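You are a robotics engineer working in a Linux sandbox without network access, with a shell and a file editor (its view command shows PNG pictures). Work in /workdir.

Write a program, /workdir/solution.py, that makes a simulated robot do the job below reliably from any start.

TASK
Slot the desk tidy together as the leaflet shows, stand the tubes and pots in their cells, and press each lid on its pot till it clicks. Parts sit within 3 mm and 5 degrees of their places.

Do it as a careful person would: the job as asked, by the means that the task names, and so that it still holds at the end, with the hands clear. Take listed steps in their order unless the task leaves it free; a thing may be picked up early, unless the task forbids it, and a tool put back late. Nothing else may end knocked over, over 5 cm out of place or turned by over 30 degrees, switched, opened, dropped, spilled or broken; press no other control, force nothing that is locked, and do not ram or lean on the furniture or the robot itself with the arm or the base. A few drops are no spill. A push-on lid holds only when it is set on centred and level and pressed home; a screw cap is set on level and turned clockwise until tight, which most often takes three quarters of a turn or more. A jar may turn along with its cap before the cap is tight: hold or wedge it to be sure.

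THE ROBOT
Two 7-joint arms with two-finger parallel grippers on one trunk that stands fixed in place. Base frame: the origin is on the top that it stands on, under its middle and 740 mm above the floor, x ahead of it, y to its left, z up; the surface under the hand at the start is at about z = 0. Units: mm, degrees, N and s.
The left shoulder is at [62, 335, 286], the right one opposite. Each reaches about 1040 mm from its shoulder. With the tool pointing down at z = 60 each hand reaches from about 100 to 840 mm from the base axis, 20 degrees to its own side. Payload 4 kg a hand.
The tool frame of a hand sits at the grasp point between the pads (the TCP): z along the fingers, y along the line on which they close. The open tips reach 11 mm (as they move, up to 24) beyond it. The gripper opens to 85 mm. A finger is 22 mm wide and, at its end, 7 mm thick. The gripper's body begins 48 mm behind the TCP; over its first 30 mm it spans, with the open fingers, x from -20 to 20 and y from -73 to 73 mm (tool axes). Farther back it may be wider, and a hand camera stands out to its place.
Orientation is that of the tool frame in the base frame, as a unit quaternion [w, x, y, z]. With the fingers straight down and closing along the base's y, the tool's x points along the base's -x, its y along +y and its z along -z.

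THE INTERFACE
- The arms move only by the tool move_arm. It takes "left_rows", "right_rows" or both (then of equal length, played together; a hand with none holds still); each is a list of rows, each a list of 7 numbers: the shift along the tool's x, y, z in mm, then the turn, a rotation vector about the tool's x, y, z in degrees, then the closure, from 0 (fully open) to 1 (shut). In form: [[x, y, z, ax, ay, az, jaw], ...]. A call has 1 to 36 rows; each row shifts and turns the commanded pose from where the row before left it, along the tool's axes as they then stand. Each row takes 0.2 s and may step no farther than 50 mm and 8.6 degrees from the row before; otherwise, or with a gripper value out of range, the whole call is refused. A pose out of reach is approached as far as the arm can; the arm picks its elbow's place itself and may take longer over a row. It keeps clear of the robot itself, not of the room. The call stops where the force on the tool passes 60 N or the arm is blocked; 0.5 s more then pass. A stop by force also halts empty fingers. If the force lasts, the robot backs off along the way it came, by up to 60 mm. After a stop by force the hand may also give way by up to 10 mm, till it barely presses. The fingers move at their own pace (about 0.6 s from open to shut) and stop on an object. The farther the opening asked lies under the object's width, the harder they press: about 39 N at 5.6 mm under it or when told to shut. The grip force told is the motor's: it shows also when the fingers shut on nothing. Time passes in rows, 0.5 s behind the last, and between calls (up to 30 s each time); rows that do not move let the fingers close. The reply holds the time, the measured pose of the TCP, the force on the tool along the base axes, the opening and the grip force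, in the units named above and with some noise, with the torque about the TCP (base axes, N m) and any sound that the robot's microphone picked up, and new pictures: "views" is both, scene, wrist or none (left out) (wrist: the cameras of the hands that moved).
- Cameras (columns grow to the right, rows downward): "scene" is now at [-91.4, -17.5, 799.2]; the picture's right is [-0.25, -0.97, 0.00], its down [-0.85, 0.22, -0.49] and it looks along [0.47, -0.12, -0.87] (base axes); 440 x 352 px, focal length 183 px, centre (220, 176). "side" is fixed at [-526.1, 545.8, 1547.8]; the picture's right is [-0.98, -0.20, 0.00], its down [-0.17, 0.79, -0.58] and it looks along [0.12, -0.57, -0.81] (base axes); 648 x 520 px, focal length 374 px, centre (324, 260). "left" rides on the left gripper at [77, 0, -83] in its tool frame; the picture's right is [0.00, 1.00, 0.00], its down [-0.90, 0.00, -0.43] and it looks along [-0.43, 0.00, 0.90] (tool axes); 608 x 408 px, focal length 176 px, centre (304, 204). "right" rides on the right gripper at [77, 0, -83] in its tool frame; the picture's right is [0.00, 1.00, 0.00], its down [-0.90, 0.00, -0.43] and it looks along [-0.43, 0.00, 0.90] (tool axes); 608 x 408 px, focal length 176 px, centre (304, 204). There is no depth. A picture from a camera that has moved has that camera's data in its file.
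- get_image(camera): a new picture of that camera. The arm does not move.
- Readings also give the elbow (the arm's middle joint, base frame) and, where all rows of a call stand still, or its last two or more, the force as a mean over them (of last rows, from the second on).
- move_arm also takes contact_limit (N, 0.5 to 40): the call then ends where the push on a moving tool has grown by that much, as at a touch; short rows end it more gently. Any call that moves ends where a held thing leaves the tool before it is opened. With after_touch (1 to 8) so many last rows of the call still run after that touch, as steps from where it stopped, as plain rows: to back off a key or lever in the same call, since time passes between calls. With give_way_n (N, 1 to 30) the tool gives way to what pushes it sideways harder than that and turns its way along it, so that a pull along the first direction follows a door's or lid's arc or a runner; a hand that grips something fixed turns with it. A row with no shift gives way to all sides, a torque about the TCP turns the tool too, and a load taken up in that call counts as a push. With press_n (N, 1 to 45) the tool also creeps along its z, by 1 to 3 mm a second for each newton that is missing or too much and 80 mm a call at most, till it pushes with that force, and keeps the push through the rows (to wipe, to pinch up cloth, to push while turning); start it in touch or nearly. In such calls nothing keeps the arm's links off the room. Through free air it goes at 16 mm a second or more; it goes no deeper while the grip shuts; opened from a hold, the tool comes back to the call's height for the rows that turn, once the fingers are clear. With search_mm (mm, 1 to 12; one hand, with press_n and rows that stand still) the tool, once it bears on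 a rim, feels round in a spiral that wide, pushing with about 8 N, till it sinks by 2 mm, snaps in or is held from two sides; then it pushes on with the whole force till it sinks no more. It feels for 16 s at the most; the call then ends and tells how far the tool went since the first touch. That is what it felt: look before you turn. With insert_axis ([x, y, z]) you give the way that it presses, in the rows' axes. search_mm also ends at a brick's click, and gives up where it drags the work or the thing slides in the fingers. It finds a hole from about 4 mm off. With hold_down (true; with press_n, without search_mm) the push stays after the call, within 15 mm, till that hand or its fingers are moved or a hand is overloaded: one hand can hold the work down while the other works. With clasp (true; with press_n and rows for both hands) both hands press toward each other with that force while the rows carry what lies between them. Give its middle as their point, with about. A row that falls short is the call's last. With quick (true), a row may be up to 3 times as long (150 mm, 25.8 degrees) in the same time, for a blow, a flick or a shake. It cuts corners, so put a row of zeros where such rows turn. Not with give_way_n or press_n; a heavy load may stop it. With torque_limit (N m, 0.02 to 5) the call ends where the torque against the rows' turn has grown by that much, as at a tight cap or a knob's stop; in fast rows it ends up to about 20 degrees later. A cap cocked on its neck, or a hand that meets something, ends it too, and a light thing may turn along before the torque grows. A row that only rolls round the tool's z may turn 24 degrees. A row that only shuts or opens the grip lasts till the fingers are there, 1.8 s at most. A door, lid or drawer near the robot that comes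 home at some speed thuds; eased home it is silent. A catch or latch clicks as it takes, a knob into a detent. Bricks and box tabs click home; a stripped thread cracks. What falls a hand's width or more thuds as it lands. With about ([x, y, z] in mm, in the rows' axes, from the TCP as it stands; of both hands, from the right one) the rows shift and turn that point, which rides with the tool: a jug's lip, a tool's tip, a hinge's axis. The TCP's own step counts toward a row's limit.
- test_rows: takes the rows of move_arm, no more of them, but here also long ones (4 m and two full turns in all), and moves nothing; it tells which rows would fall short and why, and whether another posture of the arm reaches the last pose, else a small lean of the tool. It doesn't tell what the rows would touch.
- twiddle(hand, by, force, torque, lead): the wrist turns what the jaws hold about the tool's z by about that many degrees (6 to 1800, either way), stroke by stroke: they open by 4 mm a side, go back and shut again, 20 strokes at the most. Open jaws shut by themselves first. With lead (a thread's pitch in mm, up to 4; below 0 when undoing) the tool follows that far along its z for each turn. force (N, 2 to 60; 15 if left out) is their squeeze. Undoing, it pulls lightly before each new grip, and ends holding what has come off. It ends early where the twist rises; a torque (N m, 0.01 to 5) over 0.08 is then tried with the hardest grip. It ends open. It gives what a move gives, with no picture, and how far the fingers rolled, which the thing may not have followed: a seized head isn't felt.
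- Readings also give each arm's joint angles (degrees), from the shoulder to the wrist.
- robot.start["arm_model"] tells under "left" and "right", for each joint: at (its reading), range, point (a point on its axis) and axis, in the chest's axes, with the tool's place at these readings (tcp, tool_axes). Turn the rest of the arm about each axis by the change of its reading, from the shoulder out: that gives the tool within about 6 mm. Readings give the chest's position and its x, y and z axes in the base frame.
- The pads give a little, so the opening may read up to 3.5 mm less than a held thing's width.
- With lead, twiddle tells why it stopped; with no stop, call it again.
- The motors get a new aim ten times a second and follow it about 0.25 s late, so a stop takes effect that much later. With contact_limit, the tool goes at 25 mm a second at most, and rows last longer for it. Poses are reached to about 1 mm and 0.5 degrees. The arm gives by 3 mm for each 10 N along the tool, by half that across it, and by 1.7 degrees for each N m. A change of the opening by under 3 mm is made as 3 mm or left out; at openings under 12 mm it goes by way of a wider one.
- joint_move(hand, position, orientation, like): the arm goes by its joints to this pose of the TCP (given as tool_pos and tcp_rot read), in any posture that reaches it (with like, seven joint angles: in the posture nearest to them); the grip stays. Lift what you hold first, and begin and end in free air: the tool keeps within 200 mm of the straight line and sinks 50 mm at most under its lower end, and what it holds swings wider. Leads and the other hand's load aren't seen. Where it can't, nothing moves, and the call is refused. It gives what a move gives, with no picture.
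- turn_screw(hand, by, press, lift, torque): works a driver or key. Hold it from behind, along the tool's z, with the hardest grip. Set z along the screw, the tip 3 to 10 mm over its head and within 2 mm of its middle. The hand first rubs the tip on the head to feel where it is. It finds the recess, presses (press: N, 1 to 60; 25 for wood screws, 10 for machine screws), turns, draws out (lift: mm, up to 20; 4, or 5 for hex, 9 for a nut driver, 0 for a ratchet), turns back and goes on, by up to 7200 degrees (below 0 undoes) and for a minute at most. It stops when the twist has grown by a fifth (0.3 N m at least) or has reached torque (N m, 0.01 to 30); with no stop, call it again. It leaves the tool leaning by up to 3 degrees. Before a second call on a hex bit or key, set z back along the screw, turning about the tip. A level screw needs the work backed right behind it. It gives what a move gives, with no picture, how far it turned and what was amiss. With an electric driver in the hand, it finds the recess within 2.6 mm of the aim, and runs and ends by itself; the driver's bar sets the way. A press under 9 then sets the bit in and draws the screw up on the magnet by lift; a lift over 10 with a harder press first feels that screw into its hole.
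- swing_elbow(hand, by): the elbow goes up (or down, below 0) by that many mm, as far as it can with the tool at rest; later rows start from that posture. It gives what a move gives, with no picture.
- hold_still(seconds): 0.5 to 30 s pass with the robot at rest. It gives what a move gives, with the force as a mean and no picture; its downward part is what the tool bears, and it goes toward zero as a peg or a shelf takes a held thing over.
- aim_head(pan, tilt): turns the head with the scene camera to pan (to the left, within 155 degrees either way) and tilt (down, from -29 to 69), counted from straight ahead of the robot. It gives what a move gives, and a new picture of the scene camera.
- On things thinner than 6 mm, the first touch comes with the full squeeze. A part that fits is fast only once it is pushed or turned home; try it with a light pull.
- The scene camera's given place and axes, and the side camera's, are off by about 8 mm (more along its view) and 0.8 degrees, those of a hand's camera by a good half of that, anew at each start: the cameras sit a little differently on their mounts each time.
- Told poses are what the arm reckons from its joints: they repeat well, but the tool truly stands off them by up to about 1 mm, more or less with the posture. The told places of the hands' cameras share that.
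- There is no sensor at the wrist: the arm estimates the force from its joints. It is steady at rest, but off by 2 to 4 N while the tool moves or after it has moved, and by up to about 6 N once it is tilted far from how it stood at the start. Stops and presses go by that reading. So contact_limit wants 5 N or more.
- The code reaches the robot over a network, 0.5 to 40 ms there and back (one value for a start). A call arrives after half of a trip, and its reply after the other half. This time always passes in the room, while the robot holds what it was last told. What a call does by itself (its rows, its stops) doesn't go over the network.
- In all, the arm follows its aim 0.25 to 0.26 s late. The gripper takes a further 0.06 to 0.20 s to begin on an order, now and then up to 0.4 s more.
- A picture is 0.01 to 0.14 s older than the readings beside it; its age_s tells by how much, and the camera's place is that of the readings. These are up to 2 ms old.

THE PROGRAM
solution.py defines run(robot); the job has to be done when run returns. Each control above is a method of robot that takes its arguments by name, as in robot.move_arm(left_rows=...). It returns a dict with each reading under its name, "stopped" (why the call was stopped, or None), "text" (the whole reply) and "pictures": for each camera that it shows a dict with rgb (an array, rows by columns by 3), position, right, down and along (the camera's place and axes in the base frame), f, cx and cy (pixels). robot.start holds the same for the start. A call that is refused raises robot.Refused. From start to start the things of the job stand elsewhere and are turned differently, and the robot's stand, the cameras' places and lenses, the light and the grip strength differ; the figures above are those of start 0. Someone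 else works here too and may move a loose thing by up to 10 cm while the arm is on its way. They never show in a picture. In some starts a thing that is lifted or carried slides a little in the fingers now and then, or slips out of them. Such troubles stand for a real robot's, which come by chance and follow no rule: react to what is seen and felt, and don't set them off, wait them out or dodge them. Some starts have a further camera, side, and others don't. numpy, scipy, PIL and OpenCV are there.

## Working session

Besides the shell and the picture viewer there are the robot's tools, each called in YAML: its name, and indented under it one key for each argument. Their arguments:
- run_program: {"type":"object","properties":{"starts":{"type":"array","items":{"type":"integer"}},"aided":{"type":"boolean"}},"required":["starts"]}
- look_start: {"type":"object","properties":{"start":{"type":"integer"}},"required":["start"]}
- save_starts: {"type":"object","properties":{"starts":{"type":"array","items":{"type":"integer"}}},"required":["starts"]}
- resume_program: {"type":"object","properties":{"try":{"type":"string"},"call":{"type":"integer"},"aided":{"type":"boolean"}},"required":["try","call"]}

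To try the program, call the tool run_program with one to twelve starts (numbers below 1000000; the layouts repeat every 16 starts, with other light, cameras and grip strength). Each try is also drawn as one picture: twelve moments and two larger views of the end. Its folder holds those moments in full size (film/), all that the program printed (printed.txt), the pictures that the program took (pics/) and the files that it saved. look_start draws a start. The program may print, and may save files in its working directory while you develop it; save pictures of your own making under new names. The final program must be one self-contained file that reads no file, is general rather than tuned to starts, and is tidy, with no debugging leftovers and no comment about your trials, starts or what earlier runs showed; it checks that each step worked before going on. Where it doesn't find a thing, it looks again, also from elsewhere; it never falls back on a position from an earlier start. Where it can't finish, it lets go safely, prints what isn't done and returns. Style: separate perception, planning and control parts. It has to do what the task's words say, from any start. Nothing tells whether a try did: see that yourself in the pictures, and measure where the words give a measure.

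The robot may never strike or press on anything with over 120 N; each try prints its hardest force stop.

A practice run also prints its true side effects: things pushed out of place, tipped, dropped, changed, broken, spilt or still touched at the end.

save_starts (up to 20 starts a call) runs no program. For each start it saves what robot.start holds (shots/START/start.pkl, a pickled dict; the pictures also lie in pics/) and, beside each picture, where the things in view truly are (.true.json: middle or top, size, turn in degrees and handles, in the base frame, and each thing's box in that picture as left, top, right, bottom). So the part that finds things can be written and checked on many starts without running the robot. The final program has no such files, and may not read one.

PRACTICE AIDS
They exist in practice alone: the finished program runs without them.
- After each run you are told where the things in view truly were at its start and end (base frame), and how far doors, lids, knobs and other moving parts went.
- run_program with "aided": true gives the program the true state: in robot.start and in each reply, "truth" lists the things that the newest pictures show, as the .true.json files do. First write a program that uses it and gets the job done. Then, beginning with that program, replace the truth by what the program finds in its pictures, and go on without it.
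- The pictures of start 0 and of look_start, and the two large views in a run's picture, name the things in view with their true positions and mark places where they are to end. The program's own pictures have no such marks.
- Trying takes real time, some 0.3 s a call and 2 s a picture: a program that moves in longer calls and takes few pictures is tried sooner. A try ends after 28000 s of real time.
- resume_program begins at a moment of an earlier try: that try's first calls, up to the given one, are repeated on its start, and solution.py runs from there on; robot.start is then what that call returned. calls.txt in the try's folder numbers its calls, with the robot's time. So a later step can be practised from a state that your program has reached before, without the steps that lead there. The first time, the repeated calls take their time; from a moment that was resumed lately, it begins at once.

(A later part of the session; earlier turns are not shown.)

```bash
cd /workdir/dev; sed -n 110,248p src/20_view.py; cat dv.py; sed -n 60,131p src/25_base.py
```

```text
def circle_edge(radius, z, outward, mix=BRIGHTNESS, label=0, count=48):
    radial = circle(1.0, 0.0, count)
    return Edges(radius * radial + z * UP, np.cross(UP, radial), outward * radial,
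                 np.tile(mix, (count, 1)), np.full(count, label))


def silhouette(view, pose, bodies, mix, label=0, spacing=4.0):
    """The outline that a thing made of convex bodies, each given by its corners, shows in the view."""
    eye, solids, outline = pose.local(view.camera.pos), [Solid(corners) for corners in bodies], []
    for corners, solid in zip(bodies, solids):
        ring = corners[cv2.convexHull(view.project(pose.apply(corners)).astype(np.float32), returnPoints=False).ravel()]
        normals = unit(np.cross(np.roll(ring, -1, 0) - ring, ring - eye))
        edges = sum(line_edge(start, end, normal * np.sign(normal @ (start - corners.mean(0))), mix, label, spacing)
                    for start, end, normal in zip(ring, np.roll(ring, -1, 0), normals))
        for other in solids:
            if other is not solid:
                edges = edges[~other.hides(eye, 4 * edges.points - 3 * eye, 1.0)]
        outline.append(edges)
    return sum(outline)


@dataclass
class Match:
    """Where a picture shows the edge points that it could show."""
    view: View
    edges: Edges
    pixels: np.ndarray
    normals: np.ndarray
    expected: int

    def misfit(self, pose, camera=None):
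        """How far each point lies outside its edge in the picture, in pixels."""
        shown = self.view.project(pose.apply(self.edges.points), camera)
        return ((shown - self.pixels) * self.normals).sum(-1)


def match_edges(view, edges, pose, reach, blockers=(), contrast=0.06):
    """Looks, up to `reach` pixels to either side of each edge point, for the steepest fall."""
    edges = edges[view.sees(pose.apply(edges.points), blockers)]
    if not len(edges):
        return Match(view, edges, np.zeros((0, 2)), np.zeros((0, 2)), 0)
    world = pose.apply(edges.points)
    pixels = view.project(world)
    along = unit(view.project(world + 0.1 * edges.along @ pose.rot.T) - pixels)
    normals = np.stack([-along[:, 1], along[:, 0]], -1)
    normals *= np.sign(((view.project(world + 0.1 * edges.across @ pose.rot.T) - pixels) * normals).sum(-1))[:, None]
    offsets = np.arange(-reach - 1.0, reach + 1.01, 0.25)
    grid = (pixels[:, None, None] + offsets[None, :, None, None] * normals[:, None, None]
            + np.arange(-1.5, 1.6)[None, None, :, None] * along[:, None, None])
    colours = view.pick(view.rgb, grid, cv2.INTER_CUBIC).mean(2)
    steps = (colours[:, :-6] - colours[:, 6:]) / (colours.mean(1, keepdims=True) + 12.0)
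    fall = np.where(edges.mix.any(1)[:, None], (steps * edges.mix[:, None]).sum(-1), np.sqrt((steps ** 2).mean(-1)))
    offsets = offsets[3:-3]
    peak = (fall[:, 1:-1] >= fall[:, :-2]) & (fall[:, 1:-1] >= fall[:, 2:])
    nearness = 1.0 - 0.4 * (offsets[1:-1] / reach) ** 2
    best = (fall[:, 1:-1] * peak * nearness).argmax(1) + 1
    index = np.arange(len(best))
    before, at, after = fall[index, best - 1], fall[index, best], fall[index, best + 1]
    found = offsets[best] + 0.125 * np.clip((before - after) / np.minimum(before - 2 * at + after, -1e-9), -2, 2)
    good = peak[index, best - 1] & (at > contrast)
    return Match(view, edges[good], (pixels + found[:, None] * normals)[good], normals[good], len(edges))


def match_flutes(view, panel, placed, pose, reach, blockers=()):
    """Looks to either side of a panel's top edge for the zigzag of its corrugation.

    `placed` is the panel's pose in the frame of the thing that is fitted."""
    period = FLUTE / math.hypot(1.0, panel.slope)
    middles = np.arange(period - panel.half_length, panel.half_length - period, period)
    edges = Edges(placed.apply(np.c_[np.full_like(middles, panel.zigzag), middles, panel.top(middles)]),
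                  *(np.tile(row, (len(middles), 1)) for row in (placed.rot[:, 1], placed.rot[:, 0], BRIGHTNESS)),
                  np.full(len(middles), FLUTES))
    world, along = pose.apply(edges.points), pose.rot @ placed.rot @ [0.0, 1.0, panel.slope]
    lengthwise = view.project(world + period * along) - view.project(world)
    facing = unit(view.camera.pos - world) @ (pose.rot @ placed.rot[:, 2])
    seen = view.sees(world, blockers, -0.5) & (np.linalg.norm(lengthwise, axis=1) > 3.2) & (facing > 0.3)
    edges, world, lengthwise = edges[seen], world[seen], lengthwise[seen]
    if not len(edges):
        return Match(view, edges, np.zeros((0, 2)), np.zeros((0, 2)), 0)
    across = pose.rot @ placed.rot[:, 0]
    offsets, steps = 0.25 * np.arange(-4 * reach - 5, 4 * reach + 6), np.arange(-9.5, 10.0) / 8
    grid = world[:, None, None] + offsets[:, None, None] * across + period * steps[:, None] * along
    window = np.hanning(len(steps) + 2)[1:-1]
    window /= window.sum()
    shades = view.pick(view.shade, view.project(grid), cv2.INTER_CUBIC)
    waves = (shades - (shades @ window)[..., None]) @ (window * np.exp(2j * np.pi * steps))
    left, right = waves[:, :-10], waves[:, 10:]
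    strength = np.abs(left - right) - np.abs(left + right)
    best = strength.argmax(1)
    good = (strength.max(1) > 0.015) & (best > 0) & (best < strength.shape[1] - 1)
    pixels = view.project(world + offsets[best + 5, None] * across)
    return Match(view, edges[good], pixels[good], unit(lengthwise[good, ::-1] * [-1, 1]), len(edges))


@dataclass
class Fit:
    pose: Pose
    matches: list

    def share(self, *labels, within=0.9):
        """The share of the edge points in view that lie on an edge of the picture."""
        return self.count(*labels, within=within) / max(1, sum(match.expected for match in self.matches))

    def count(self, *labels, within=0.9):
        return sum(int(((np.abs(match.misfit(self.pose)) < within)
                        & (np.isin(match.edges.label, labels) | (not labels))).sum()) for match in self.matches)


FLAT = (60.0, 60.0, 0.0, 0.0, 0.0, 30.0)


def fit_edges(views, edges, guess, slack=FLAT, reaches=(5, 3, 2), blockers=(), contrast=0.06, panels=()):
    """Moves a thing from the guess till its edges, and the tops of its panels, lie on those of the pictures.

    `slack` tells how far it is expected to be off, along and about each of its own axes."""
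    slack = np.array(slack, float)
    loose = slack > 0
    change, matches = np.zeros(loose.sum()), []

    def moved(values):
        six = np.zeros(6)
        six[loose] = values
        return guess.nudged(six)

    def misfits(values):
        pose = moved(values)
        return np.concatenate([match.misfit(pose) for match in matches] + [0.5 * values / slack[loose]])

    for reach in reaches:
        pose = moved(change)
        matches = [match_edges(view, edges(view, pose) if callable(edges) else edges, pose, reach, blockers, contrast)
                   for view in views if edges is not None]
        matches += [match_flutes(view, panel, placed, pose, reach + 0.5, blockers)
                    for view in views for panel, placed in panels]
        change = least_squares(misfits, change, loss="cauchy", f_scale=reach / 4, max_nfev=25, xtol=1e-4).x
    return Fit(moved(change), matches)


import sys,pickle,glob,numpy as np,cv2,types,os
sys.path.insert(0,'/workdir/dev')
src=''.join(open(f).read() for f in sorted(glob.glob('/workdir/dev/src/*.py')))
import tempfile; _d=tempfile.mkdtemp(); open(_d+"/sol_mod.py","w").write(src); sys.path.insert(0,_d)
from sol_mod import *
import sol_mod
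NOTES={}
sol_mod.note=lambda t,*a: NOTES.__setitem__(t,a)
from vt import save
np.set_printoptions(precision=2,suppress=True,linewidth=200)
def rundir(n):
    if isinstance(n,tuple): return sorted(glob.glob(f'/workdir/runs/{int(n[0]):03d}_start{n[1]}'))[0]
    if isinstance(n,str): return sorted(glob.glob(f'/workdir/runs/*_start{n}'))[-1]
    return sorted(glob.glob(f'/workdir/runs/{int(n):03d}_*'))[0]
def truth(s):
    import json
    return {(t['name'] if t['name']!='sloping panel' else f"sl{i}"):t for i,t in enumerate(json.load(open(f'/workdir/shots/{s%16}/pics/000_scene.true.json'))['things'])}
def views(n,mount=None):
    out=[]
    with open(rundir(n)+'/views.pkl','rb') as fh:
        while True:
            try: d=pickle.load(fh)
            except EOFError: break
            v=View(dict(rgb=d['rgb'],f=d['f'],cx=304,cy=204),Pose(*d['tool']),d['opening'],Pose(*d['mount']))
            v.tag,v.side,v.time,v.truth=d['tag'],d['side'],d['time'],d['truth']; out.append(v)
    for s in('left','right'):
        vs=[v for v in out if v.side==s]
        for v in vs: v.remount(vs[-1].mount)
    return out
def pic(v,sc=1.5,crop=None,gain=1,pts=(),mask=False,text=None):
    im=v.rgb.copy()
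    if gain!=1: im=255*(im/255)**(1/gain)
    if mask: im[v.free==0]=im[v.free==0]*[1,.6,.6]+[40,0,0]
    x0,y0,x1,y1=crop or (0,0,608,408)
    im=np.clip(cv2.resize(im[y0:y1,x0:x1],None,fx=sc,fy=sc,interpolation=cv2.INTER_CUBIC),0,255).astype(np.uint8)
    for P,col in pts:
        P=np.asarray(P,float)
        if not len(P): continue
        q=v.project(P) if P.shape[-1]==3 else P
        for a in q.reshape(-1,2):
            if np.abs(a).max()<3000: cv2.circle(im,(int(((a[0]+.5-x0)*sc-.5)*16),int(((a[1]+.5-y0)*sc-.5)*16)),16,col,-1,cv2.LINE_AA,4)
    if text: cv2.putText(im,str(text),(3,14),0,0.5,(255,255,0),1)
    return im
def flat(v,frame,ur,vr,res=4,gain=1,grid=10):
    a=np.arange(ur[0],ur[1],1/res);b=np.arange(vr[1],vr[0],-1/res)
    P=frame.apply(np.stack(np.broadcast_arrays(a[None],b[:,None],0.),-1))
    im=np.clip(v.pick(v.rgb,v.project(P),cv2.INTER_CUBIC),0,255)
    im=(255*(im/255.)**(1/gain)).astype(np.uint8)
    if grid:
        for g in range(int(np.ceil(ur[0]/grid))*grid,int(ur[1]),grid):
            c=int((g-ur[0])*res); cv2.putText(im,str(g),(c-10,12),0,0.33,(0,255,255),1)
            for h in range(int(np.ceil(vr[0]/grid))*grid,int(vr[1]),grid):
                r=int((vr[1]-h)*res); cv2.circle(im,(c,r),1,(0,255,255),-1)
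        for h in range(int(np.ceil(vr[0]/grid))*grid,int(vr[1]),grid):
            r=int((vr[1]-h)*res); cv2.putText(im,str(h),(2,r+4),0,0.33,(0,255,255),1)
    return im
def picviews(n,opening=85.):
    """Views of a run without recorder: from its pics."""
    import json
    out=[]
    for f in sorted(glob.glob(rundir(n)+'/pics/*.png'),key=lambda f:int(os.path.basename(f).split('_')[0])):
        side=f.split('_')[-1][:-4]
        if side not in('left','right') or os.path.basename(f).startswith('000'): continue
        j=json.load(open(f[:-4]+'.json')); ax=np.array([j['right'],j['down'],j['along']]).T
        tool=Pose(j['position'],Rotation.from_matrix(ax).as_matrix())@CAMERA_MOUNT.inverse()
        v=View(dict(rgb=cv2.imread(f)[...,::-1],f=j['f'],cx=304,cy=204),tool,opening,CAMERA_MOUNT); v.side=side; v.tag=os.path.basename(f); out.append(v)
    return out

def front_redness(views, base):
    """How much redder the views show the base's front edge than its back edge."""
    return redness(views, base, -FRONT_STRIPE) - redness(views, base, FRONT_STRIPE)


def fit_bare_base(view, area, yaws, spins):
    """The base as one view shows it, with a camera that may sit some way off its told place.

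    Its grooves are sought at the yaws, and its red edge at the spins from there."""
    plain = BASE_EDGES[BASE_EDGES.label == GROOVE_EDGE]
    (_, guess), = area.search([view], BASE_EDGES[BASE_EDGES.label != RED_EDGE], yaws)
    guess = fit_edges([view], plain, guess, (60, 0, 10, 0, 0, 30), (3, 2)).pose
    fits = [fit_edges([view], BASE_EDGES, guess.nudged([0, along, 0, 0, 0, spin]), (60, 60, 10, 0, 0, 30), (3, 2, 2))
            for spin in spins for along in (-3.5, 3.5)]
    return max(fits, key=lambda fit: front_redness([view], fit.pose) + fit.share())


def find_bare_base(view):
    return fit_bare_base(view, Area(*TABLE, 3.0), np.arange(0.0, 180.0, 3.0), (0.0, 180.0))


def tidy_edges(scene):
    """The base's edges that the fitted panels leave open, and the rims of the fitted cups."""
    edges = SHADED_BASE_EDGES
    for part, pose in scene.fitted.items():
        if part in SLOPING:
            edges = edges[(edges.label != GROOVE_EDGE) | (np.abs(edges.points[:, 0] - pose.pos[0]) > 5.0)]
        elif isinstance(part, Cup):
            edges += circle_edge(CUP_BORE, part.height, -1.0, label=RIM_EDGE, count=24).shifted(pose.pos)
    return edges


def fit_tidy(views, scene, guess, blockers=(), reaches=(4, 3, 2), grid_only=False):
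    """The base's pose near the guess, by its own edges and by the tops of the panels in it."""
    blockers = [*blockers, *replace(scene, base=guess.shifted(-2.0 * UP)).solids()]
    panels = [(part, part.home) for part in scene.fitted if isinstance(part, Panel)]
    edges = None if grid_only and len(panels) == len(SLOPING + SLOTTED) else tidy_edges(scene)
    return fit_edges(views, edges, guess, (2, 2, 0, 0, 0, 1), reaches, blockers, panels=panels)


def measure_play(views, scene):
    """The base's own pose in the frame of its grid, by as much of its outline as shows from above."""
    edges = base_edges(ANY_CHANGE)
    fit = fit_edges(views, edges[edges.label != GROOVE_EDGE], scene.base @ scene.play, (1.5, 1.5, 0, 0, 0, 1),
                    (3, 2, 2), scene.solids())
    note('play', fit, scene.base.inverse() @ fit.pose)
    return scene.base.inverse() @ fit.pose if fit.share() > 0.6 and apart(fit.pose, scene.base) < 4.0 else scene.play


def tidy_likelihood(fit, views, blockers):
    """How well edges and red stripe bear a pose of the base out."""
    stripe = np.clip(redness(views, fit.pose, -FRONT_STRIPE, blockers), 0.0, 0.6)
    return fit.share() * min(1.0, fit.count() / 60) * (1.0 + 0.7 * stripe)


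def follow_tidy(views, scene, blockers=()):
    """The base's pose about where it was; along the grooves, one side of the red stripe may pass for the other."""
    fits = [fit_tidy(views, scene, scene.base @ level(0.0, along, 0.0), blockers) for along in (0.0, -7.0, 7.0)]
    blockers = [*blockers, *scene.solids()]
    return max(fits, key=lambda fit: tidy_likelihood(fit, views, blockers) - 0.01 * apart(fit.pose, scene.base))


def find_tidy(views, scene, blockers=()):
    """The base's pose after it has been moved."""
    yaws = scene.base.yaw + np.arange(-60.0, 61.0, 3.0)
    places = around(scene.base.pos, 140.0, 3.0).search(views, tidy_edges(scene), yaws, count=8, spacing=10.0)
    fits = [fit_tidy(views, scene, place, blockers, (6, 4, 3, 2)) for _, place in places]
    best = max(fits, key=lambda fit: tidy_likelihood(fit, views, blockers))
    return follow_tidy(views, replace(scene, base=best.pose), blockers)
```

```bash
cd /workdir/dev; cat > e.py <<'EOF'
from dv import *
import json
def pv(run,n,opening=21.):
    f=glob.glob(rundir(run)+f'/pics/{n:03d}_*.png')[0]
    j=json.load(open(f[:-4]+'.json')); ax=np.array([j['right'],j['down'],j['along']]).T
    tool=Pose(j['position'],Rotation.from_matrix(ax).as_matrix())@CAMERA_MOUNT.inverse()
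    v=View(dict(rgb=cv2.imread(f)[...,::-1],f=j['f'],cx=304,cy=204),tool,opening,CAMERA_MOUNT); v.n=n
    return v
if __name__=='__main__':
    R=(35,151)
    cal=[pv(R,n,85.) for n in (41,44,46,49,51,56)]
    mount,fit=calibrate(cal,level(329,15,0,-93)); print(fit.share(),fit.pose.pos,fit.pose.yaw)
    sc=Scene(level(336,13,0,-93),{RACKS[0]:level(355,212,0,-90),RACKS[1]:level(470,0,0,0)},{}, {p:p.home for p in PARTS})
    ims=[]
    for n in (723,745,764,781):
        v=pv(R,n); v.remount(mount)
        f=follow_tidy([v],sc); print('tidy',f.share(),f.pose.pos,f.pose.yaw)
        sc.base=fit_tidy([v],sc,f.pose,(),(2,2),grid_only=True).pose
        for lid in LIDS[2:]:
            fit=fit_round([v],lid,sc.base@lid.home,sc.solids(but=[lid]),(6,3,2))
            print(n,lid.name,fit.share(),fit.share(KNOB),fit.count(),(sc.base.inverse()@fit.pose).pos, colour_share(lid,[v],fit.pose), measure_play([v],sc).pos)
            m=fit.matches[0]
            ims.append(pic(v,6,(270,75,345,150),gain=1.5,pts=[(fit.pose.apply(m.edges.points),(255,0,0)),(m.pixels,(0,255,255))]))
    save(np.hstack(ims),'m') if 0 else cv2.imwrite('/workdir/pics/m.png',np.hstack(ims)[...,::-1])
EOF
python3 e.py
```

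```text
0.9843272171253823 [328.16  15.44   0.  ] -93.23405362403955
tidy 0.822742474916388 [334.77  13.58   0.  ] -93.1594822883344
723 yellow pot lid 1.0 0.38461538461538464 52 [ 53.62 -27.91  71.  ] 0.9730955958366394 [-0.38  0.07  0.  ]
tidy 0.8213058419243986 [335.    13.63   0.  ] -93.02565524580876
745 yellow pot lid 0.9230769230769231 0.3076923076923077 48 [ 59.45 -23.35  71.  ] 0.9664384722709656 [-0.38 -0.14  0.  ]
tidy 0.8090277777777778 [334.72  13.59   0.  ] -93.06568958627584
764 yellow pot lid 0.9615384615384616 0.34615384615384615 50 [ 59.41 -23.32  71.  ] 0.9702240824699402 [-0.46 -0.15  0.  ]
tidy 0.8229166666666666 [334.88  13.72   0.  ] -93.09866696534922
781 yellow pot lid 0.4423076923076923 0.07692307692307693 23 [ 53.15 -31.11  71.  ] 0.6585468053817749 [-0.41 -0.06  0.  ]
```

View /workdir/pics/m.png

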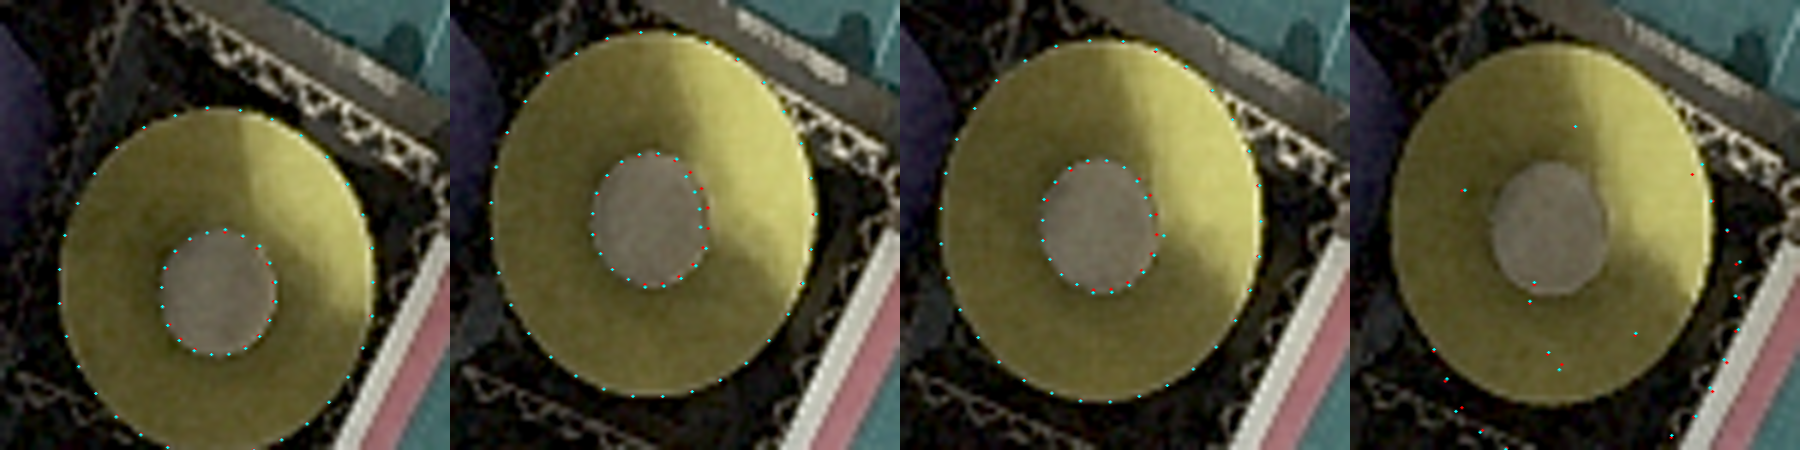

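```bash
cd /workdir/dev; cat src/40_arm.py; sed -n 110,215p src/35_plan.py
```

```text
# ======================================================================================
# Control: an arm
# ======================================================================================

GIVE = 0.38


class Dropped(Exception):
    """A held part has left the fingers, at the place that is given."""


class Arm:
    """One arm: its readings, its moves and its camera."""

    def __init__(self, robot, side):
        self.robot, self.side = robot, side
        self.mirror = 1.0 if side == "left" else -1.0
        self.mount = CAMERA_MOUNT
        self.hold = None
        self.reply = robot.start
        self.aim = self.pose
        self.asked = self.opening
        model = robot.start["arm_model"][side]
        joints = np.array(model["point"])
        self.shoulder = np.array([*joints[0, :2], joints[1, 2]]) + robot.start["chest position"]
        self.other_shoulder = self.shoulder * [1, -1, 1]
        self.upper_arm = np.linalg.norm(joints[3] - joints[1])
        self.forearm = np.linalg.norm(joints[5] - joints[3])
        self.hand_length = np.linalg.norm(model["tcp"] - joints[5])

    @property
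    def pose(self):
        w, x, y, z = self.reply[f"{self.side}_tcp_rot"]
        return Pose(self.reply[f"{self.side}_tool_pos"], Rotation.from_quat([x, y, z, w]).as_matrix())

    @property
    def opening(self):
        return self.reply[f"{self.side}_opening"]

    @property
    def force(self):
        return np.array(self.reply[f"{self.side}_contact_force"])

    @property
    def joints(self):
        return np.array(self.reply[f"{self.side}_joint angles"])

    @property
    def tips(self):
        """The ends of the two fingers."""
        return self.pose.apply([[0.0, side * (self.opening / 2 + 4.0), tip_reach(self.opening)] for side in (-1, 1)])

    def check_hold(self, reply):
        """Raises Dropped if the reply says so, or if the fingers have closed on where the held part was."""
        if self.hold:
            closed = reply[f"{self.side}_opening"] < min(self.hold.opening - 1.5, self.asked + 2.0)
            if closed or "left the tool" in (reply["stopped"] or ""):
                self.hold, self.aim = None, self.pose
                raise Dropped(self.pose.pos)

    def wrist(self, tool):
        """Where the wrist is for a pose, from the shoulder."""
        return tool.pos - self.hand_length * tool.rot[:, 2] - self.shoulder

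    def posture(self, tool):
        """The joint angles for a pose, with the elbow up; None out of reach."""
        wrist = self.wrist(tool)
        span, a, b = np.linalg.norm(wrist), self.upper_arm, self.forearm
        bend = (span ** 2 - a ** 2 - b ** 2) / (2 * a * b)
        if not -0.81 < bend < 0.97:
            return None
        elbow = math.degrees(math.acos(bend))
        lift = math.degrees(math.acos(wrist[2] / span) - math.acos((span ** 2 + a ** 2 - b ** 2) / (2 * a * span)))
        hand = (about_z(bearing(wrist)) @ turn([0.0, lift + elbow, 0.0])).T @ tool.rot
        twist = (bearing(hand[:, 2]) + 90.0) % 180.0 - 90.0
        hand = about_z(-twist) @ hand
        return np.array([-self.mirror * bearing(wrist), lift, 0.0, elbow, self.mirror * twist,
                         bearing(hand[[2, 0], 2]), wrap(180.0 + self.mirror * bearing(hand[1, 1::-1]))])

    def way(self, tool):
        """The bearing of the tool from the shoulder."""
        return bearing(tool.pos - self.shoulder)

    def roll(self, tool):
        """The angle that the last joint has at the tool's place and heading, with the fingers straight down."""
        return wrap(180.0 + self.mirror * (self.way(tool) - tool.heading))

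    def _rows(self, poses):
        closure = float(np.clip(1.0 - self.asked / FULL_OPENING, 0.0, 1.0))
        rows, before = [], self.aim
        for pose in poses:
            step = before.inverse() @ pose
            rows.append([*map(float, step.pos), *map(float, turn_vector(step.rot)), closure])
            before = pose
        return rows

    def follow(self, poses, **options):
        """Moves through the poses, one a row.  Returns why it stopped early, or None."""
        for begin in range(0, len(poses), 36):
            part = poses[begin:begin + 36]
            self.reply = self.robot.move_arm(**{f"{self.side}_rows": self._rows(part)}, **options)
            self.check_hold(self.reply)
            way = np.linalg.norm(part[-1].pos - self.aim.pos)
            off = part[-1].inverse() @ self.pose
            six = np.r_[off.pos, turn_vector(off.rot)]
            short = np.linalg.norm(six[:3]) > 6.0 or np.linalg.norm(six[3:]) > 3.0
            if self.reply["stopped"] or "press_n" in options or short:
                self.aim = self.pose
                return self.reply["stopped"] or (None if "press_n" in options else "fell short")
            # Rows are steps from the pose last commanded, which is known only by where the tool got to.
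            trust = 0.7 if way > 60.0 else 0.3
            self.aim = part[-1].nudged(six * np.repeat([trust, 0.3 * trust], 3))
        return None

    def move(self, goal, step=40.0, **options):
        return self.follow(straight(self.aim, goal, step), **options)

    def settle(self, goal, within=0.5, angle=0.4, tries=4):
        """Trims the aim till the measured pose is at the goal."""
        for _ in range(tries):
            shift, twist = goal.pos - self.pose.pos, turn_vector(goal.rot @ self.pose.rot.T)
            if np.linalg.norm(shift[:2]) < within and abs(shift[2]) < 1.0 and np.abs(twist).max() < angle:
                break
            trim = np.where(np.abs(twist) < 0.8 * angle, 0.0, 0.6 * twist)
            self.move(Pose(self.aim.pos + 0.6 * shift, turn(trim) @ self.aim.rot))

    def guide(self, start, poses, **options):
        """Follows the poses with the trim that the tool has got at the start."""
        trim = start.inverse() @ self.aim
        return self.follow([pose @ trim for pose in poses], **options)

    def press(self, force, **options):
        """Presses straight down and eases off again.  Returns whether a click was heard."""
        self.follow([self.aim] * 10, press_n=force, **options)
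        sounds = " ".join(line for line in self.reply["text"].splitlines() if "heard" in line)
        self.aim = self.pose.shifted(-GIVE * max(0.0, self.force[2]) * UP)
        self.move(self.pose, 4.0)
        return "snap" in sounds or "click" in sounds

    def grip(self, opening):
        self.asked = opening
        self.follow([self.aim] * 3)

    def look(self):
        self.follow([self.aim], views="wrist")
        picture = self.reply["pictures"][self.side]
        axes = np.array([picture["right"], picture["down"], picture["along"]]).T
        tool = Pose(self.pose.pos, Rotation.from_matrix(axes @ CAMERA_MOUNT.rot.T).as_matrix())
        return View(picture, tool, self.opening, self.mount)

    def swing_to(self, goal):
        """Goes to a pose in free air by the joints, which also brings a strayed elbow back up."""
        joints = self.posture(goal)
        if joints is not None:
            x, y, z, w = Rotation.from_matrix(goal.rot).as_quat()
            with contextlib.suppress(self.robot.Refused):
                self.reply = self.robot.joint_move(hand=self.side, position=goal.pos.tolist(),
                                                   orientation=[w, x, y, z], like=joints.tolist())
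                self.aim = self.pose

    def travel(self, goal, height):
        """Goes over to the goal, at the height at least.  Returns why it didn't get there, or None."""
        load = np.linalg.norm(self.hold.grasp.pos) if self.hold else 0.0
        swing = not self.hold and (apart(self.aim, goal) > 220.0 or abs(self.joints[2]) > 25.0)
        for _ in range(3):
            if swing:
                start, end = (pose.at_height(max(pose.pos[2], SWINGING_HEIGHT + load)) for pose in (self.aim, goal))
                self.move(start)
                self.swing_to(kept_off(self, end))
            stopped = self.follow(route(self, goal, height))
            swing = stopped == "fell short"
            if not swing:
                break
        return stopped


              for share in ((1.0,) if isinstance(other, Lid) else (1.0, 0.75, 0.5, 0.25, 0.0))]
    return np.concatenate([robot_outline(arms), backdrop(scene), *others, *scene.bumps])


def near(points, place):
    return points[np.linalg.norm(points[:, :2] - place[:2], axis=1) < 330.0]


def floor(scene, place, radius=200.0, step=7.0):
    """Points on the table and on the trays round a place."""
    grid = around(place, radius, step)
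    points = np.c_[grid.x.ravel(), grid.y.ravel(), np.zeros(grid.x.size)]
    for tray in scene.trays():
        points[Solid(tray).hides(np.array([*place[:2], 1e6]), points + UP), 2] = BASE_TOP
    return points


def rims(scene, corners):
    """Points just under the tops of the trays, unless the part with these corners lies as high."""
    tops = [np.linspace(np.linspace(*tray[[1, 3]], 40), np.linspace(*tray[[5, 7]], 40), 40).reshape(-1, 3)
            for tray in scene.trays(BASE_TOP - 2.5)]
    return np.concatenate(tops)[:None if corners[:, 2].min() < BASE_TOP - 5.0 else 0]


def best_plan(part, pose, target, points, arms, working, surcharge=lambda arm, grasp: 0.0):
    """The best way to take the part from a pose to the target pose; None if there is none."""
    ends = [(pose, approach_opening(part), near(points, pose.pos)),
            (target, release_opening(part), near(points, target.pos))]
    spins = np.array([0.0] if isinstance(part, Panel) else np.arange(0.0, 360.0, 10.0))
    best = Plan(None, None, 0.0, 0.0, math.inf)
    for cost, grasp in grasps(part):
        for arm in arms if cost < best.cost else []:
            costs, rolls = [], []
            for place, opening, things in ends:
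                tools = [spun(place, spin) @ grasp for spin in spins]
                costs.append(np.array([pose_cost(arm, tool, opening, things) for tool in tools]))
                rolls.append(np.array([arm.roll(tool) for tool in tools]))
            total = (cost + surcharge(arm, grasp) + 5.0 * (arm is not working) + costs[0][:, None] + costs[1]
                     + 0.01 * (np.abs(rolls[0][:, None] - rolls[1]) + np.abs(rolls[0][:, None] - arm.joints[6])))
            if total.min() < best.cost:
                best = Plan(arm, grasp, *spins[list(np.unravel_index(total.argmin(), total.shape))], total.min())
    return best if best.arm else None


def straddle(panel, pose):
    """For straddling a leaning panel's top edge: the gap between it and the outer finger, and the fingers' opening."""
    lean = math.radians(90.0 - steepness(pose))
    gap = max(5.0 - 5.0 * lean, 2.4) + 8.0 * panel.slope * math.sin(lean)
    return gap, max(approach_opening(panel), gap + 1.5 + BOARD / math.cos(lean) + STRADDLE_DEPTH * math.tan(lean))


def astride(panel, pose, grasp, gap, opening):
    """Where the finger tips straddle a leaning panel's top edge, turned as for a grasp once it stands up."""
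    along, upright, outer = grasp.pos[1], panel.stood_up(pose), -upper_face(pose)
    middle = pose.apply([outer * BOARD / 2, along, panel.top(along)]) + outer * (gap - opening / 2) * upright.rot[:, 0]
    return Pose(middle, upright.rot @ grasp.rot) @ level(0.0, 0.0, STRADDLE_DEPTH - tip_reach(opening))


def righting(panel, pose, grasp, opening):
    """The arc on which the outer finger takes a panel's top edge along, as long as it is too flat to slide up."""
    lean = 90.0 - steepness(pose)
    return [astride(panel, panel.stood_up(pose, 1.0 - left / lean), grasp, -0.5, opening)
            for left in np.arange(lean, 25.0, -4.0)]


def plan_taking(part, scene, arms, working):
    """How to take a part by its top from where it is to its place; None if it has fallen so that this can't be done."""
    pose, target, points = scene.poses()[part], scene.base @ part.home, obstacles(part, scene, arms)
    if pose.tilt < UPRIGHT:
        return best_plan(part, pose, target, points, arms, working)
    if isinstance(part, Panel) and pose.tilt < 62.0:
        points, (gap, opening) = np.r_[points, floor(scene, pose.pos)], straddle(part, pose)
        plan = best_plan(part, part.stood_up(pose), target, points, arms, working,
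                         lambda arm, grasp: pose_cost(arm, astride(part, pose, grasp, gap, opening), opening, points))
        return plan if plan and plan.cost < 2 * CRAMPED else None
    return None


# ======================================================================================
# Planning: fallen parts
# ======================================================================================

@dataclass
class Pinch:
    """A grip across a fallen part, and the pose that the part is then brought to."""
    arm: object
    tool: Pose
    width: float
    goal: Pose
    cost: float


def edge_grips(panel, pose):
    """Grips across a lying panel, from edge to edge: (cost, the tool's pose, the width).

    Where it leans, the hand leans with it more or less: a skew grip holds badly, a leaning hand meets the table."""
    lengthwise = pose.rot @ unit(np.array([0.0, 1.0, panel.slope / 2]))
    flat_way = unit(np.cross(UP, lengthwise))
    slant = -math.degrees(math.asin(upper_face(pose) * pose.rot[:, 0] @ flat_way))
    leans = (0.0, slant / 2, slant) if abs(slant) > 5.0 else (0.0,)
    for along, side, lean in itertools.product(np.arange(-4, 5) * 17.5, (1.0, -1.0), leans):
        if 0.0 <= along * side < panel.half_length - 15.0:
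            closing = turn(lean * lengthwise) @ flat_way
            axes = np.array([side * lengthwise, -side * closing, np.cross(closing, lengthwise)]).T
            corners = [[x, along, z] for x in (-BOARD / 2, BOARD / 2) for z in (0.0, panel.top(along))]
            section = pose.apply(corners) @ axes
```

View /workdir/runs/035_start151/film/06_1104s.png

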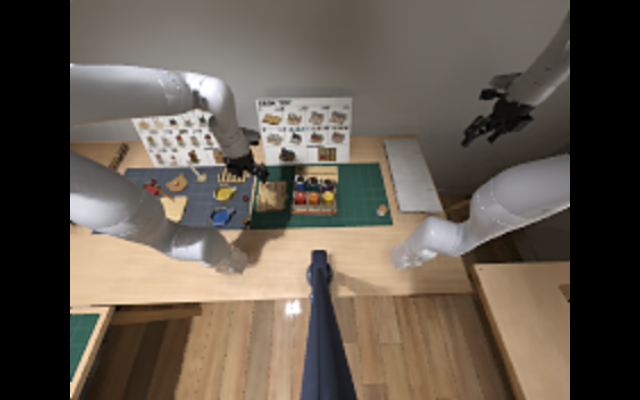

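```bash
cd /workdir/runs/035_start151; ls pics | sort -n | tail -2; tail -3 calls.txt; awk '$2>690 && $2<935 {printf "%s:%s:%s ", $1,$2,substr($4,1,1)}' calls.txt; echo; head -60 calls.txt | awk '{printf "%s:%s:%s ", $1,$2,substr($4,1,1)}'
```

```text
1715_left.json
1715_left.png
1631 3297.7 s move_arm
1632 3298.4 s move_arm
1633 3308.7 s move_arm
481:691.4:j 482:692.7:m 483:693.4:m 484:695.4:m 485:696.1:m 486:698.4:m 487:699.1:m 488:700.5:m 489:701.6:m 490:705.5:m 491:706.2:m 492:707.8:m 493:708.5:m 494:709.4:m 495:710.1:m 496:710.8:m 497:711.5:m 498:712.3:m 499:716.2:m 500:716.9:m 501:718.3:m 502:719.4:m 503:720.9:m 504:721.8:m 505:722.9:m 506:723.6:m 507:729.2:m 508:729.9:m 509:731.1:m 510:733.3:j 511:734.8:m 512:737.1:m 513:737.8:m 514:739.4:m 515:740.5:m 516:743.6:m 517:744.3:m 518:745.7:m 519:746.4:m 520:747.4:m 521:748.1:m 522:748.8:m 523:749.5:m 524:753.3:m 525:754.0:m 526:755.4:m 527:756.5:m 528:758.0:m 529:758.9:m 530:760.0:m 531:760.7:m 532:762.8:m 533:763.5:m 534:764.8:m 535:765.5:m 536:766.3:m 537:767.0:m 538:767.7:m 539:770.0:m 540:770.7:m 541:772.4:m 542:773.5:m 543:776.6:m 544:777.3:m 545:779.2:m 546:780.0:m 547:780.9:m 548:781.6:m 549:782.3:m 550:783.0:m 551:783.7:m 552:786.3:m 553:788.8:m 554:789.9:m 555:791.6:m 556:792.8:m 557:794.3:m 558:795.7:m 559:797.6:m 560:798.3:m 561:800.4:m 562:801.1:m 563:802.6:m 564:803.4:m 565:804.1:m 566:806.4:m 567:807.1:m 568:808.8:m 569:809.9:m 570:812.6:m 571:813.3:m 572:814.5:m 573:815.2:m 574:816.1:m 575:818.8:m 576:821.3:m 577:822.4:m 578:824.1:m 579:825.2:m 580:826.7:m 581:827.5:m 582:828.6:m 583:829.3:m 584:830.8:m 585:834.0:j 586:835.5:m 587:836.3:m 588:838.4:m 589:839.1:m 590:841.4:m 591:842.1:m 592:843.5:m 593:845.0:m 594:846.1:m 595:852.0:m 596:852.7:m 597:853.4:m 598:858.9:j 599:859.6:m 600:860.3:m 601:861.1:m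 602:864.4:j 603:865.1:m 604:865.8:m 605:866.6:m 606:870.6:j 607:871.3:m 608:872.0:m 609:888.3:m 610:889.0:m 611:890.4:m 612:893.1:j 613:895.2:m 614:895.9:m 615:896.6:m 616:897.3:m 617:898.0:m 618:900.3:m 619:901.0:m 620:902.4:m 621:903.9:m 622:905.0:m 623:909.7:m 624:910.4:m 625:911.1:m 626:914.3:j 627:915.0:m 628:915.7:m 629:916.4:m 630:923.8:j 631:924.5:m 632:925.2:m 633:927.6:m 634:928.3:m 
1:6.3:j 2:14.6:j 3:15.3:m 4:16.0:m 5:18.9:m 6:19.6:m 7:24.0:m 8:24.7:m 9:27.2:m 10:27.9:m 11:30.9:m 12:31.6:m 13:33.1:m 14:33.8:m 15:37.0:m 16:37.7:m 17:38.6:m 18:41.4:j 19:42.1:m 20:42.8:m 21:44.7:m 22:53.4:j 23:54.1:m 24:54.8:m 25:59.2:j 26:59.9:m 27:60.6:m 28:63.6:m 29:64.3:m 30:68.3:m 31:69.0:m 32:71.4:m 33:72.1:m 34:75.0:m 35:75.7:m 36:77.3:m 37:78.0:m 38:81.1:m 39:81.8:m 40:82.8:m 41:85.9:j 42:86.6:m 43:87.3:m 44:90.6:m 45:92.8:j 46:93.9:m 47:94.6:m 48:97.5:m 49:98.2:m 50:101.2:m 51:101.9:m 52:104.0:m 53:106.5:j 54:107.4:m 55:108.1:m 56:111.1:m 57:111.8:m 58:114.9:m 59:115.6:m 60:126.4:m 
```

```bash
cd /workdir/dev; cat > e1.py <<'EOF'
from e import *
R=(35,151)
cal=[pv(R,n,85.) for n in (11,14,17,19,22,27)]
mr,fit=calibrate(cal,level(329,15,0,-93)); print(fit.share())
cal=[pv(R,n,85.) for n in (41,44,46,49,51,56)]
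ml,fit=calibrate(cal,level(329,15,0,-93)); print(fit.share())
sc=Scene(level(336,13,0,-93),{RACKS[0]:level(355,212,0,-90),RACKS[1]:level(470,0,0,0)},{}, {p:p.home for p in PARTS[:-1]})
lid=LIDS[2]
for n in (639,643,663,673,696,703):
    v=pv(R,n,28.); v.remount(mr if n<690 else ml)
    s=find_round([v],lid,around(np.array([125.,250,0]),40.),sc) if n in(639,663,696) else sight_round([v],lid,s.pose)
    print(n,s.sureness,s.pose.pos, v.tool.pos, v.tool.rot[:,2], s.pose.local(v.tool.pos))
    if n==639: s0=s
for n in (591,618):
    v=pv(R,n,28.); print(v.tool.pos)
for n in (707,709,723,745):
    v=pv(R,n,28.); print(n,v.tool.pos,v.tool.rot[:,2],v.tool.heading)
EOF
python3 e1.py; grep -n "def route" -A32 src/35_plan.py; grep -n "def overhead" -A14 src/35_plan.py;  grep -n "def kept_off" -A14 src/35_plan.py
```

```text
0.9429992348890589
0.9843272171253823
639 0.29545797854661937 [124.89 251.87   0.  ] [126.56 248.29 167.04] [-0.19  0.07 -0.98] [  1.67  -3.58 167.04]
643 0.04758680037089756 [124.73 251.7    0.  ] [124.56 251.54  38.42] [-0.19  0.07 -0.98] [-0.17 -0.16 38.42]
663 0.24875119701027867 [124.61 250.99   0.  ] [124.57 251.77 165.43] [-0.07  0.4  -0.91] [ -0.04   0.78 165.43]
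673 0.0 [124.65 251.19   0.  ] [125.02 252.41  38.27] [-0.07  0.4  -0.91] [ 0.38  1.21 38.27]
696 0.5788703732192516 [125.  250.9   0. ] [125.04 253.16 165.43] [-0.36  0.43 -0.83] [  0.04   2.26 165.43]
703 0.41431388854980467 [124.7  251.05   0.  ] [124.31 252.03  36.33] [-0.36  0.43 -0.83] [-0.39  0.99 36.33]
[181.18  31.4   37.45]
[150.14 142.98  37.74]
707 [304.27 -41.26 198.71] [-0.06  0.55 -0.83] -263.81412622546657
709 [303.36 -41.28 122.42] [-0.06  0.56 -0.83] -263.8107688564745
723 [276.19  30.7  166.64] [-0.  0. -1.] -248.79558183302967
745 [275.73  31.27 165.96] [ 0.    0.01 -1.  ] -248.8454708716192
409:def route(arm, goal, height):
410-    """Rows that go up to the height at least, across without overrunning the last joint, and down to the goal.
411-
412-    For a wide turn the fingers point straight down, so that the wrist doesn't swing out."""
413-    start, end = (pose.at_height(max(pose.pos[2], height)) for pose in (arm.aim, goal))
414-    roll = arm.roll(end) - arm.joints[6] - wrap(arm.roll(start) - arm.joints[6])
415-    spin = wrap(arm.way(end) - arm.way(start)) - arm.mirror * roll
416-    begin, finish = (kept_off(arm, pointing_down(pose.pos, pose.heading) if abs(spin) > 45.0 else pose)
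417-                     for pose in (start, end))
418-    poses = [arm.aim]
419-    for pose in [start, begin, *(kept_off(arm, pose) for pose in straight(begin, finish, spin=spin)), end, goal]:
420-        step = poses[-1].inverse() @ pose
421-        if np.linalg.norm(step.pos) > 0.01 or np.linalg.norm(turn_vector(step.rot)) > 0.01:
422-            poses += straight(poses[-1], pose, 45.0)
423-        if (pose is start or pose is end) and abs(pose.pos[2] - (arm.aim if pose is start else goal).pos[2]) > 20.0:
424-            poses.append(pose)
425-    return poses[1:] or [goal]
426-
427-
428-def viewpoint(arm, target, heading, lean=0.0, distance=250.0, aside=0.0):
429-    """A tool pose from which the camera has the target in clear view."""
430-    tool = pointing_down(np.zeros(3), heading, lean)
431-    sight = about_z(heading) @ turn([0.0, -lean - 15.0, 0.0]) @ -UP
432-    tool = tool.shifted(target - distance * sight - tool.rot @ CAMERA_MOUNT.pos + aside * tool.rot[:, 1])
433-    tool = kept_off(arm, tool.at_height(max(tool.pos[2], LOOKING_HEIGHT)))
434-    return tool if abs(arm.roll(tool)) < 160.0 else viewpoint(arm, target, heading + 15.0, lean, distance, aside)
435-
436-
437-def overhead(arm, target):
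438-    """A tool pose that has the camera straight above the target, with the wrist turned little."""
439-    def above(heading):
440-        tool = pointing_down([*target[:2], max(LOOKING_HEIGHT, target[2] + 70.0)], heading)
441-        return tool.shifted(-CAMERA_MOUNT.pos[0] * tool.rot[:, 0])
437:def overhead(arm, target):
438-    """A tool pose that has the camera straight above the target, with the wrist turned little."""
439-    def above(heading):
440-        tool = pointing_down([*target[:2], max(LOOKING_HEIGHT, target[2] + 70.0)], heading)
441-        return tool.shifted(-CAMERA_MOUNT.pos[0] * tool.rot[:, 0])
442-
443-    def cost(tool):
444-        roll = arm.roll(tool)
445-        return 4.0 * apart(tool, kept_off(arm, tool)) + abs(roll - arm.joints[6]) + 10.0 * max(0.0, abs(roll) - 150.0)
446-
447-    return kept_off(arm, min((above(arm.aim.heading + spin) for spin in range(0, 360, 15)), key=cost))
448-
449-
450-def ring_poses(arm, place, points):
451-    """Poses that show a place aslant from four sides and from above, as far as the arm can get there."""
397:def kept_off(arm, tool):
398-    """The pose moved to where the hand can turn freely: within reach, and off the post and the arms' columns."""
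399-    for _ in range(3):
400-        wrist, longest = arm.wrist(tool), 0.975 * (arm.upper_arm + arm.forearm)
401-        beyond = np.linalg.norm(wrist[:2]) - math.sqrt(max(0.0, longest ** 2 - wrist[2] ** 2))
402-        tool = tool.shifted(-max(0.0, beyond) * unit(wrist * [1, 1, 0]))
403-        for centre, radius in ((np.zeros(2), 150.0), (arm.shoulder[:2], 210.0), (arm.other_shoulder[:2], 175.0)):
404-            way = tool.pos[:2] - centre
405-            tool = tool.shifted(np.r_[unit(way) * max(0.0, radius - np.linalg.norm(way)), 0.0])
406-    return tool
407-
408-
409-def route(arm, goal, height):
410-    """Rows that go up to the height at least, across without overrunning the last joint, and down to the goal.
411-
```

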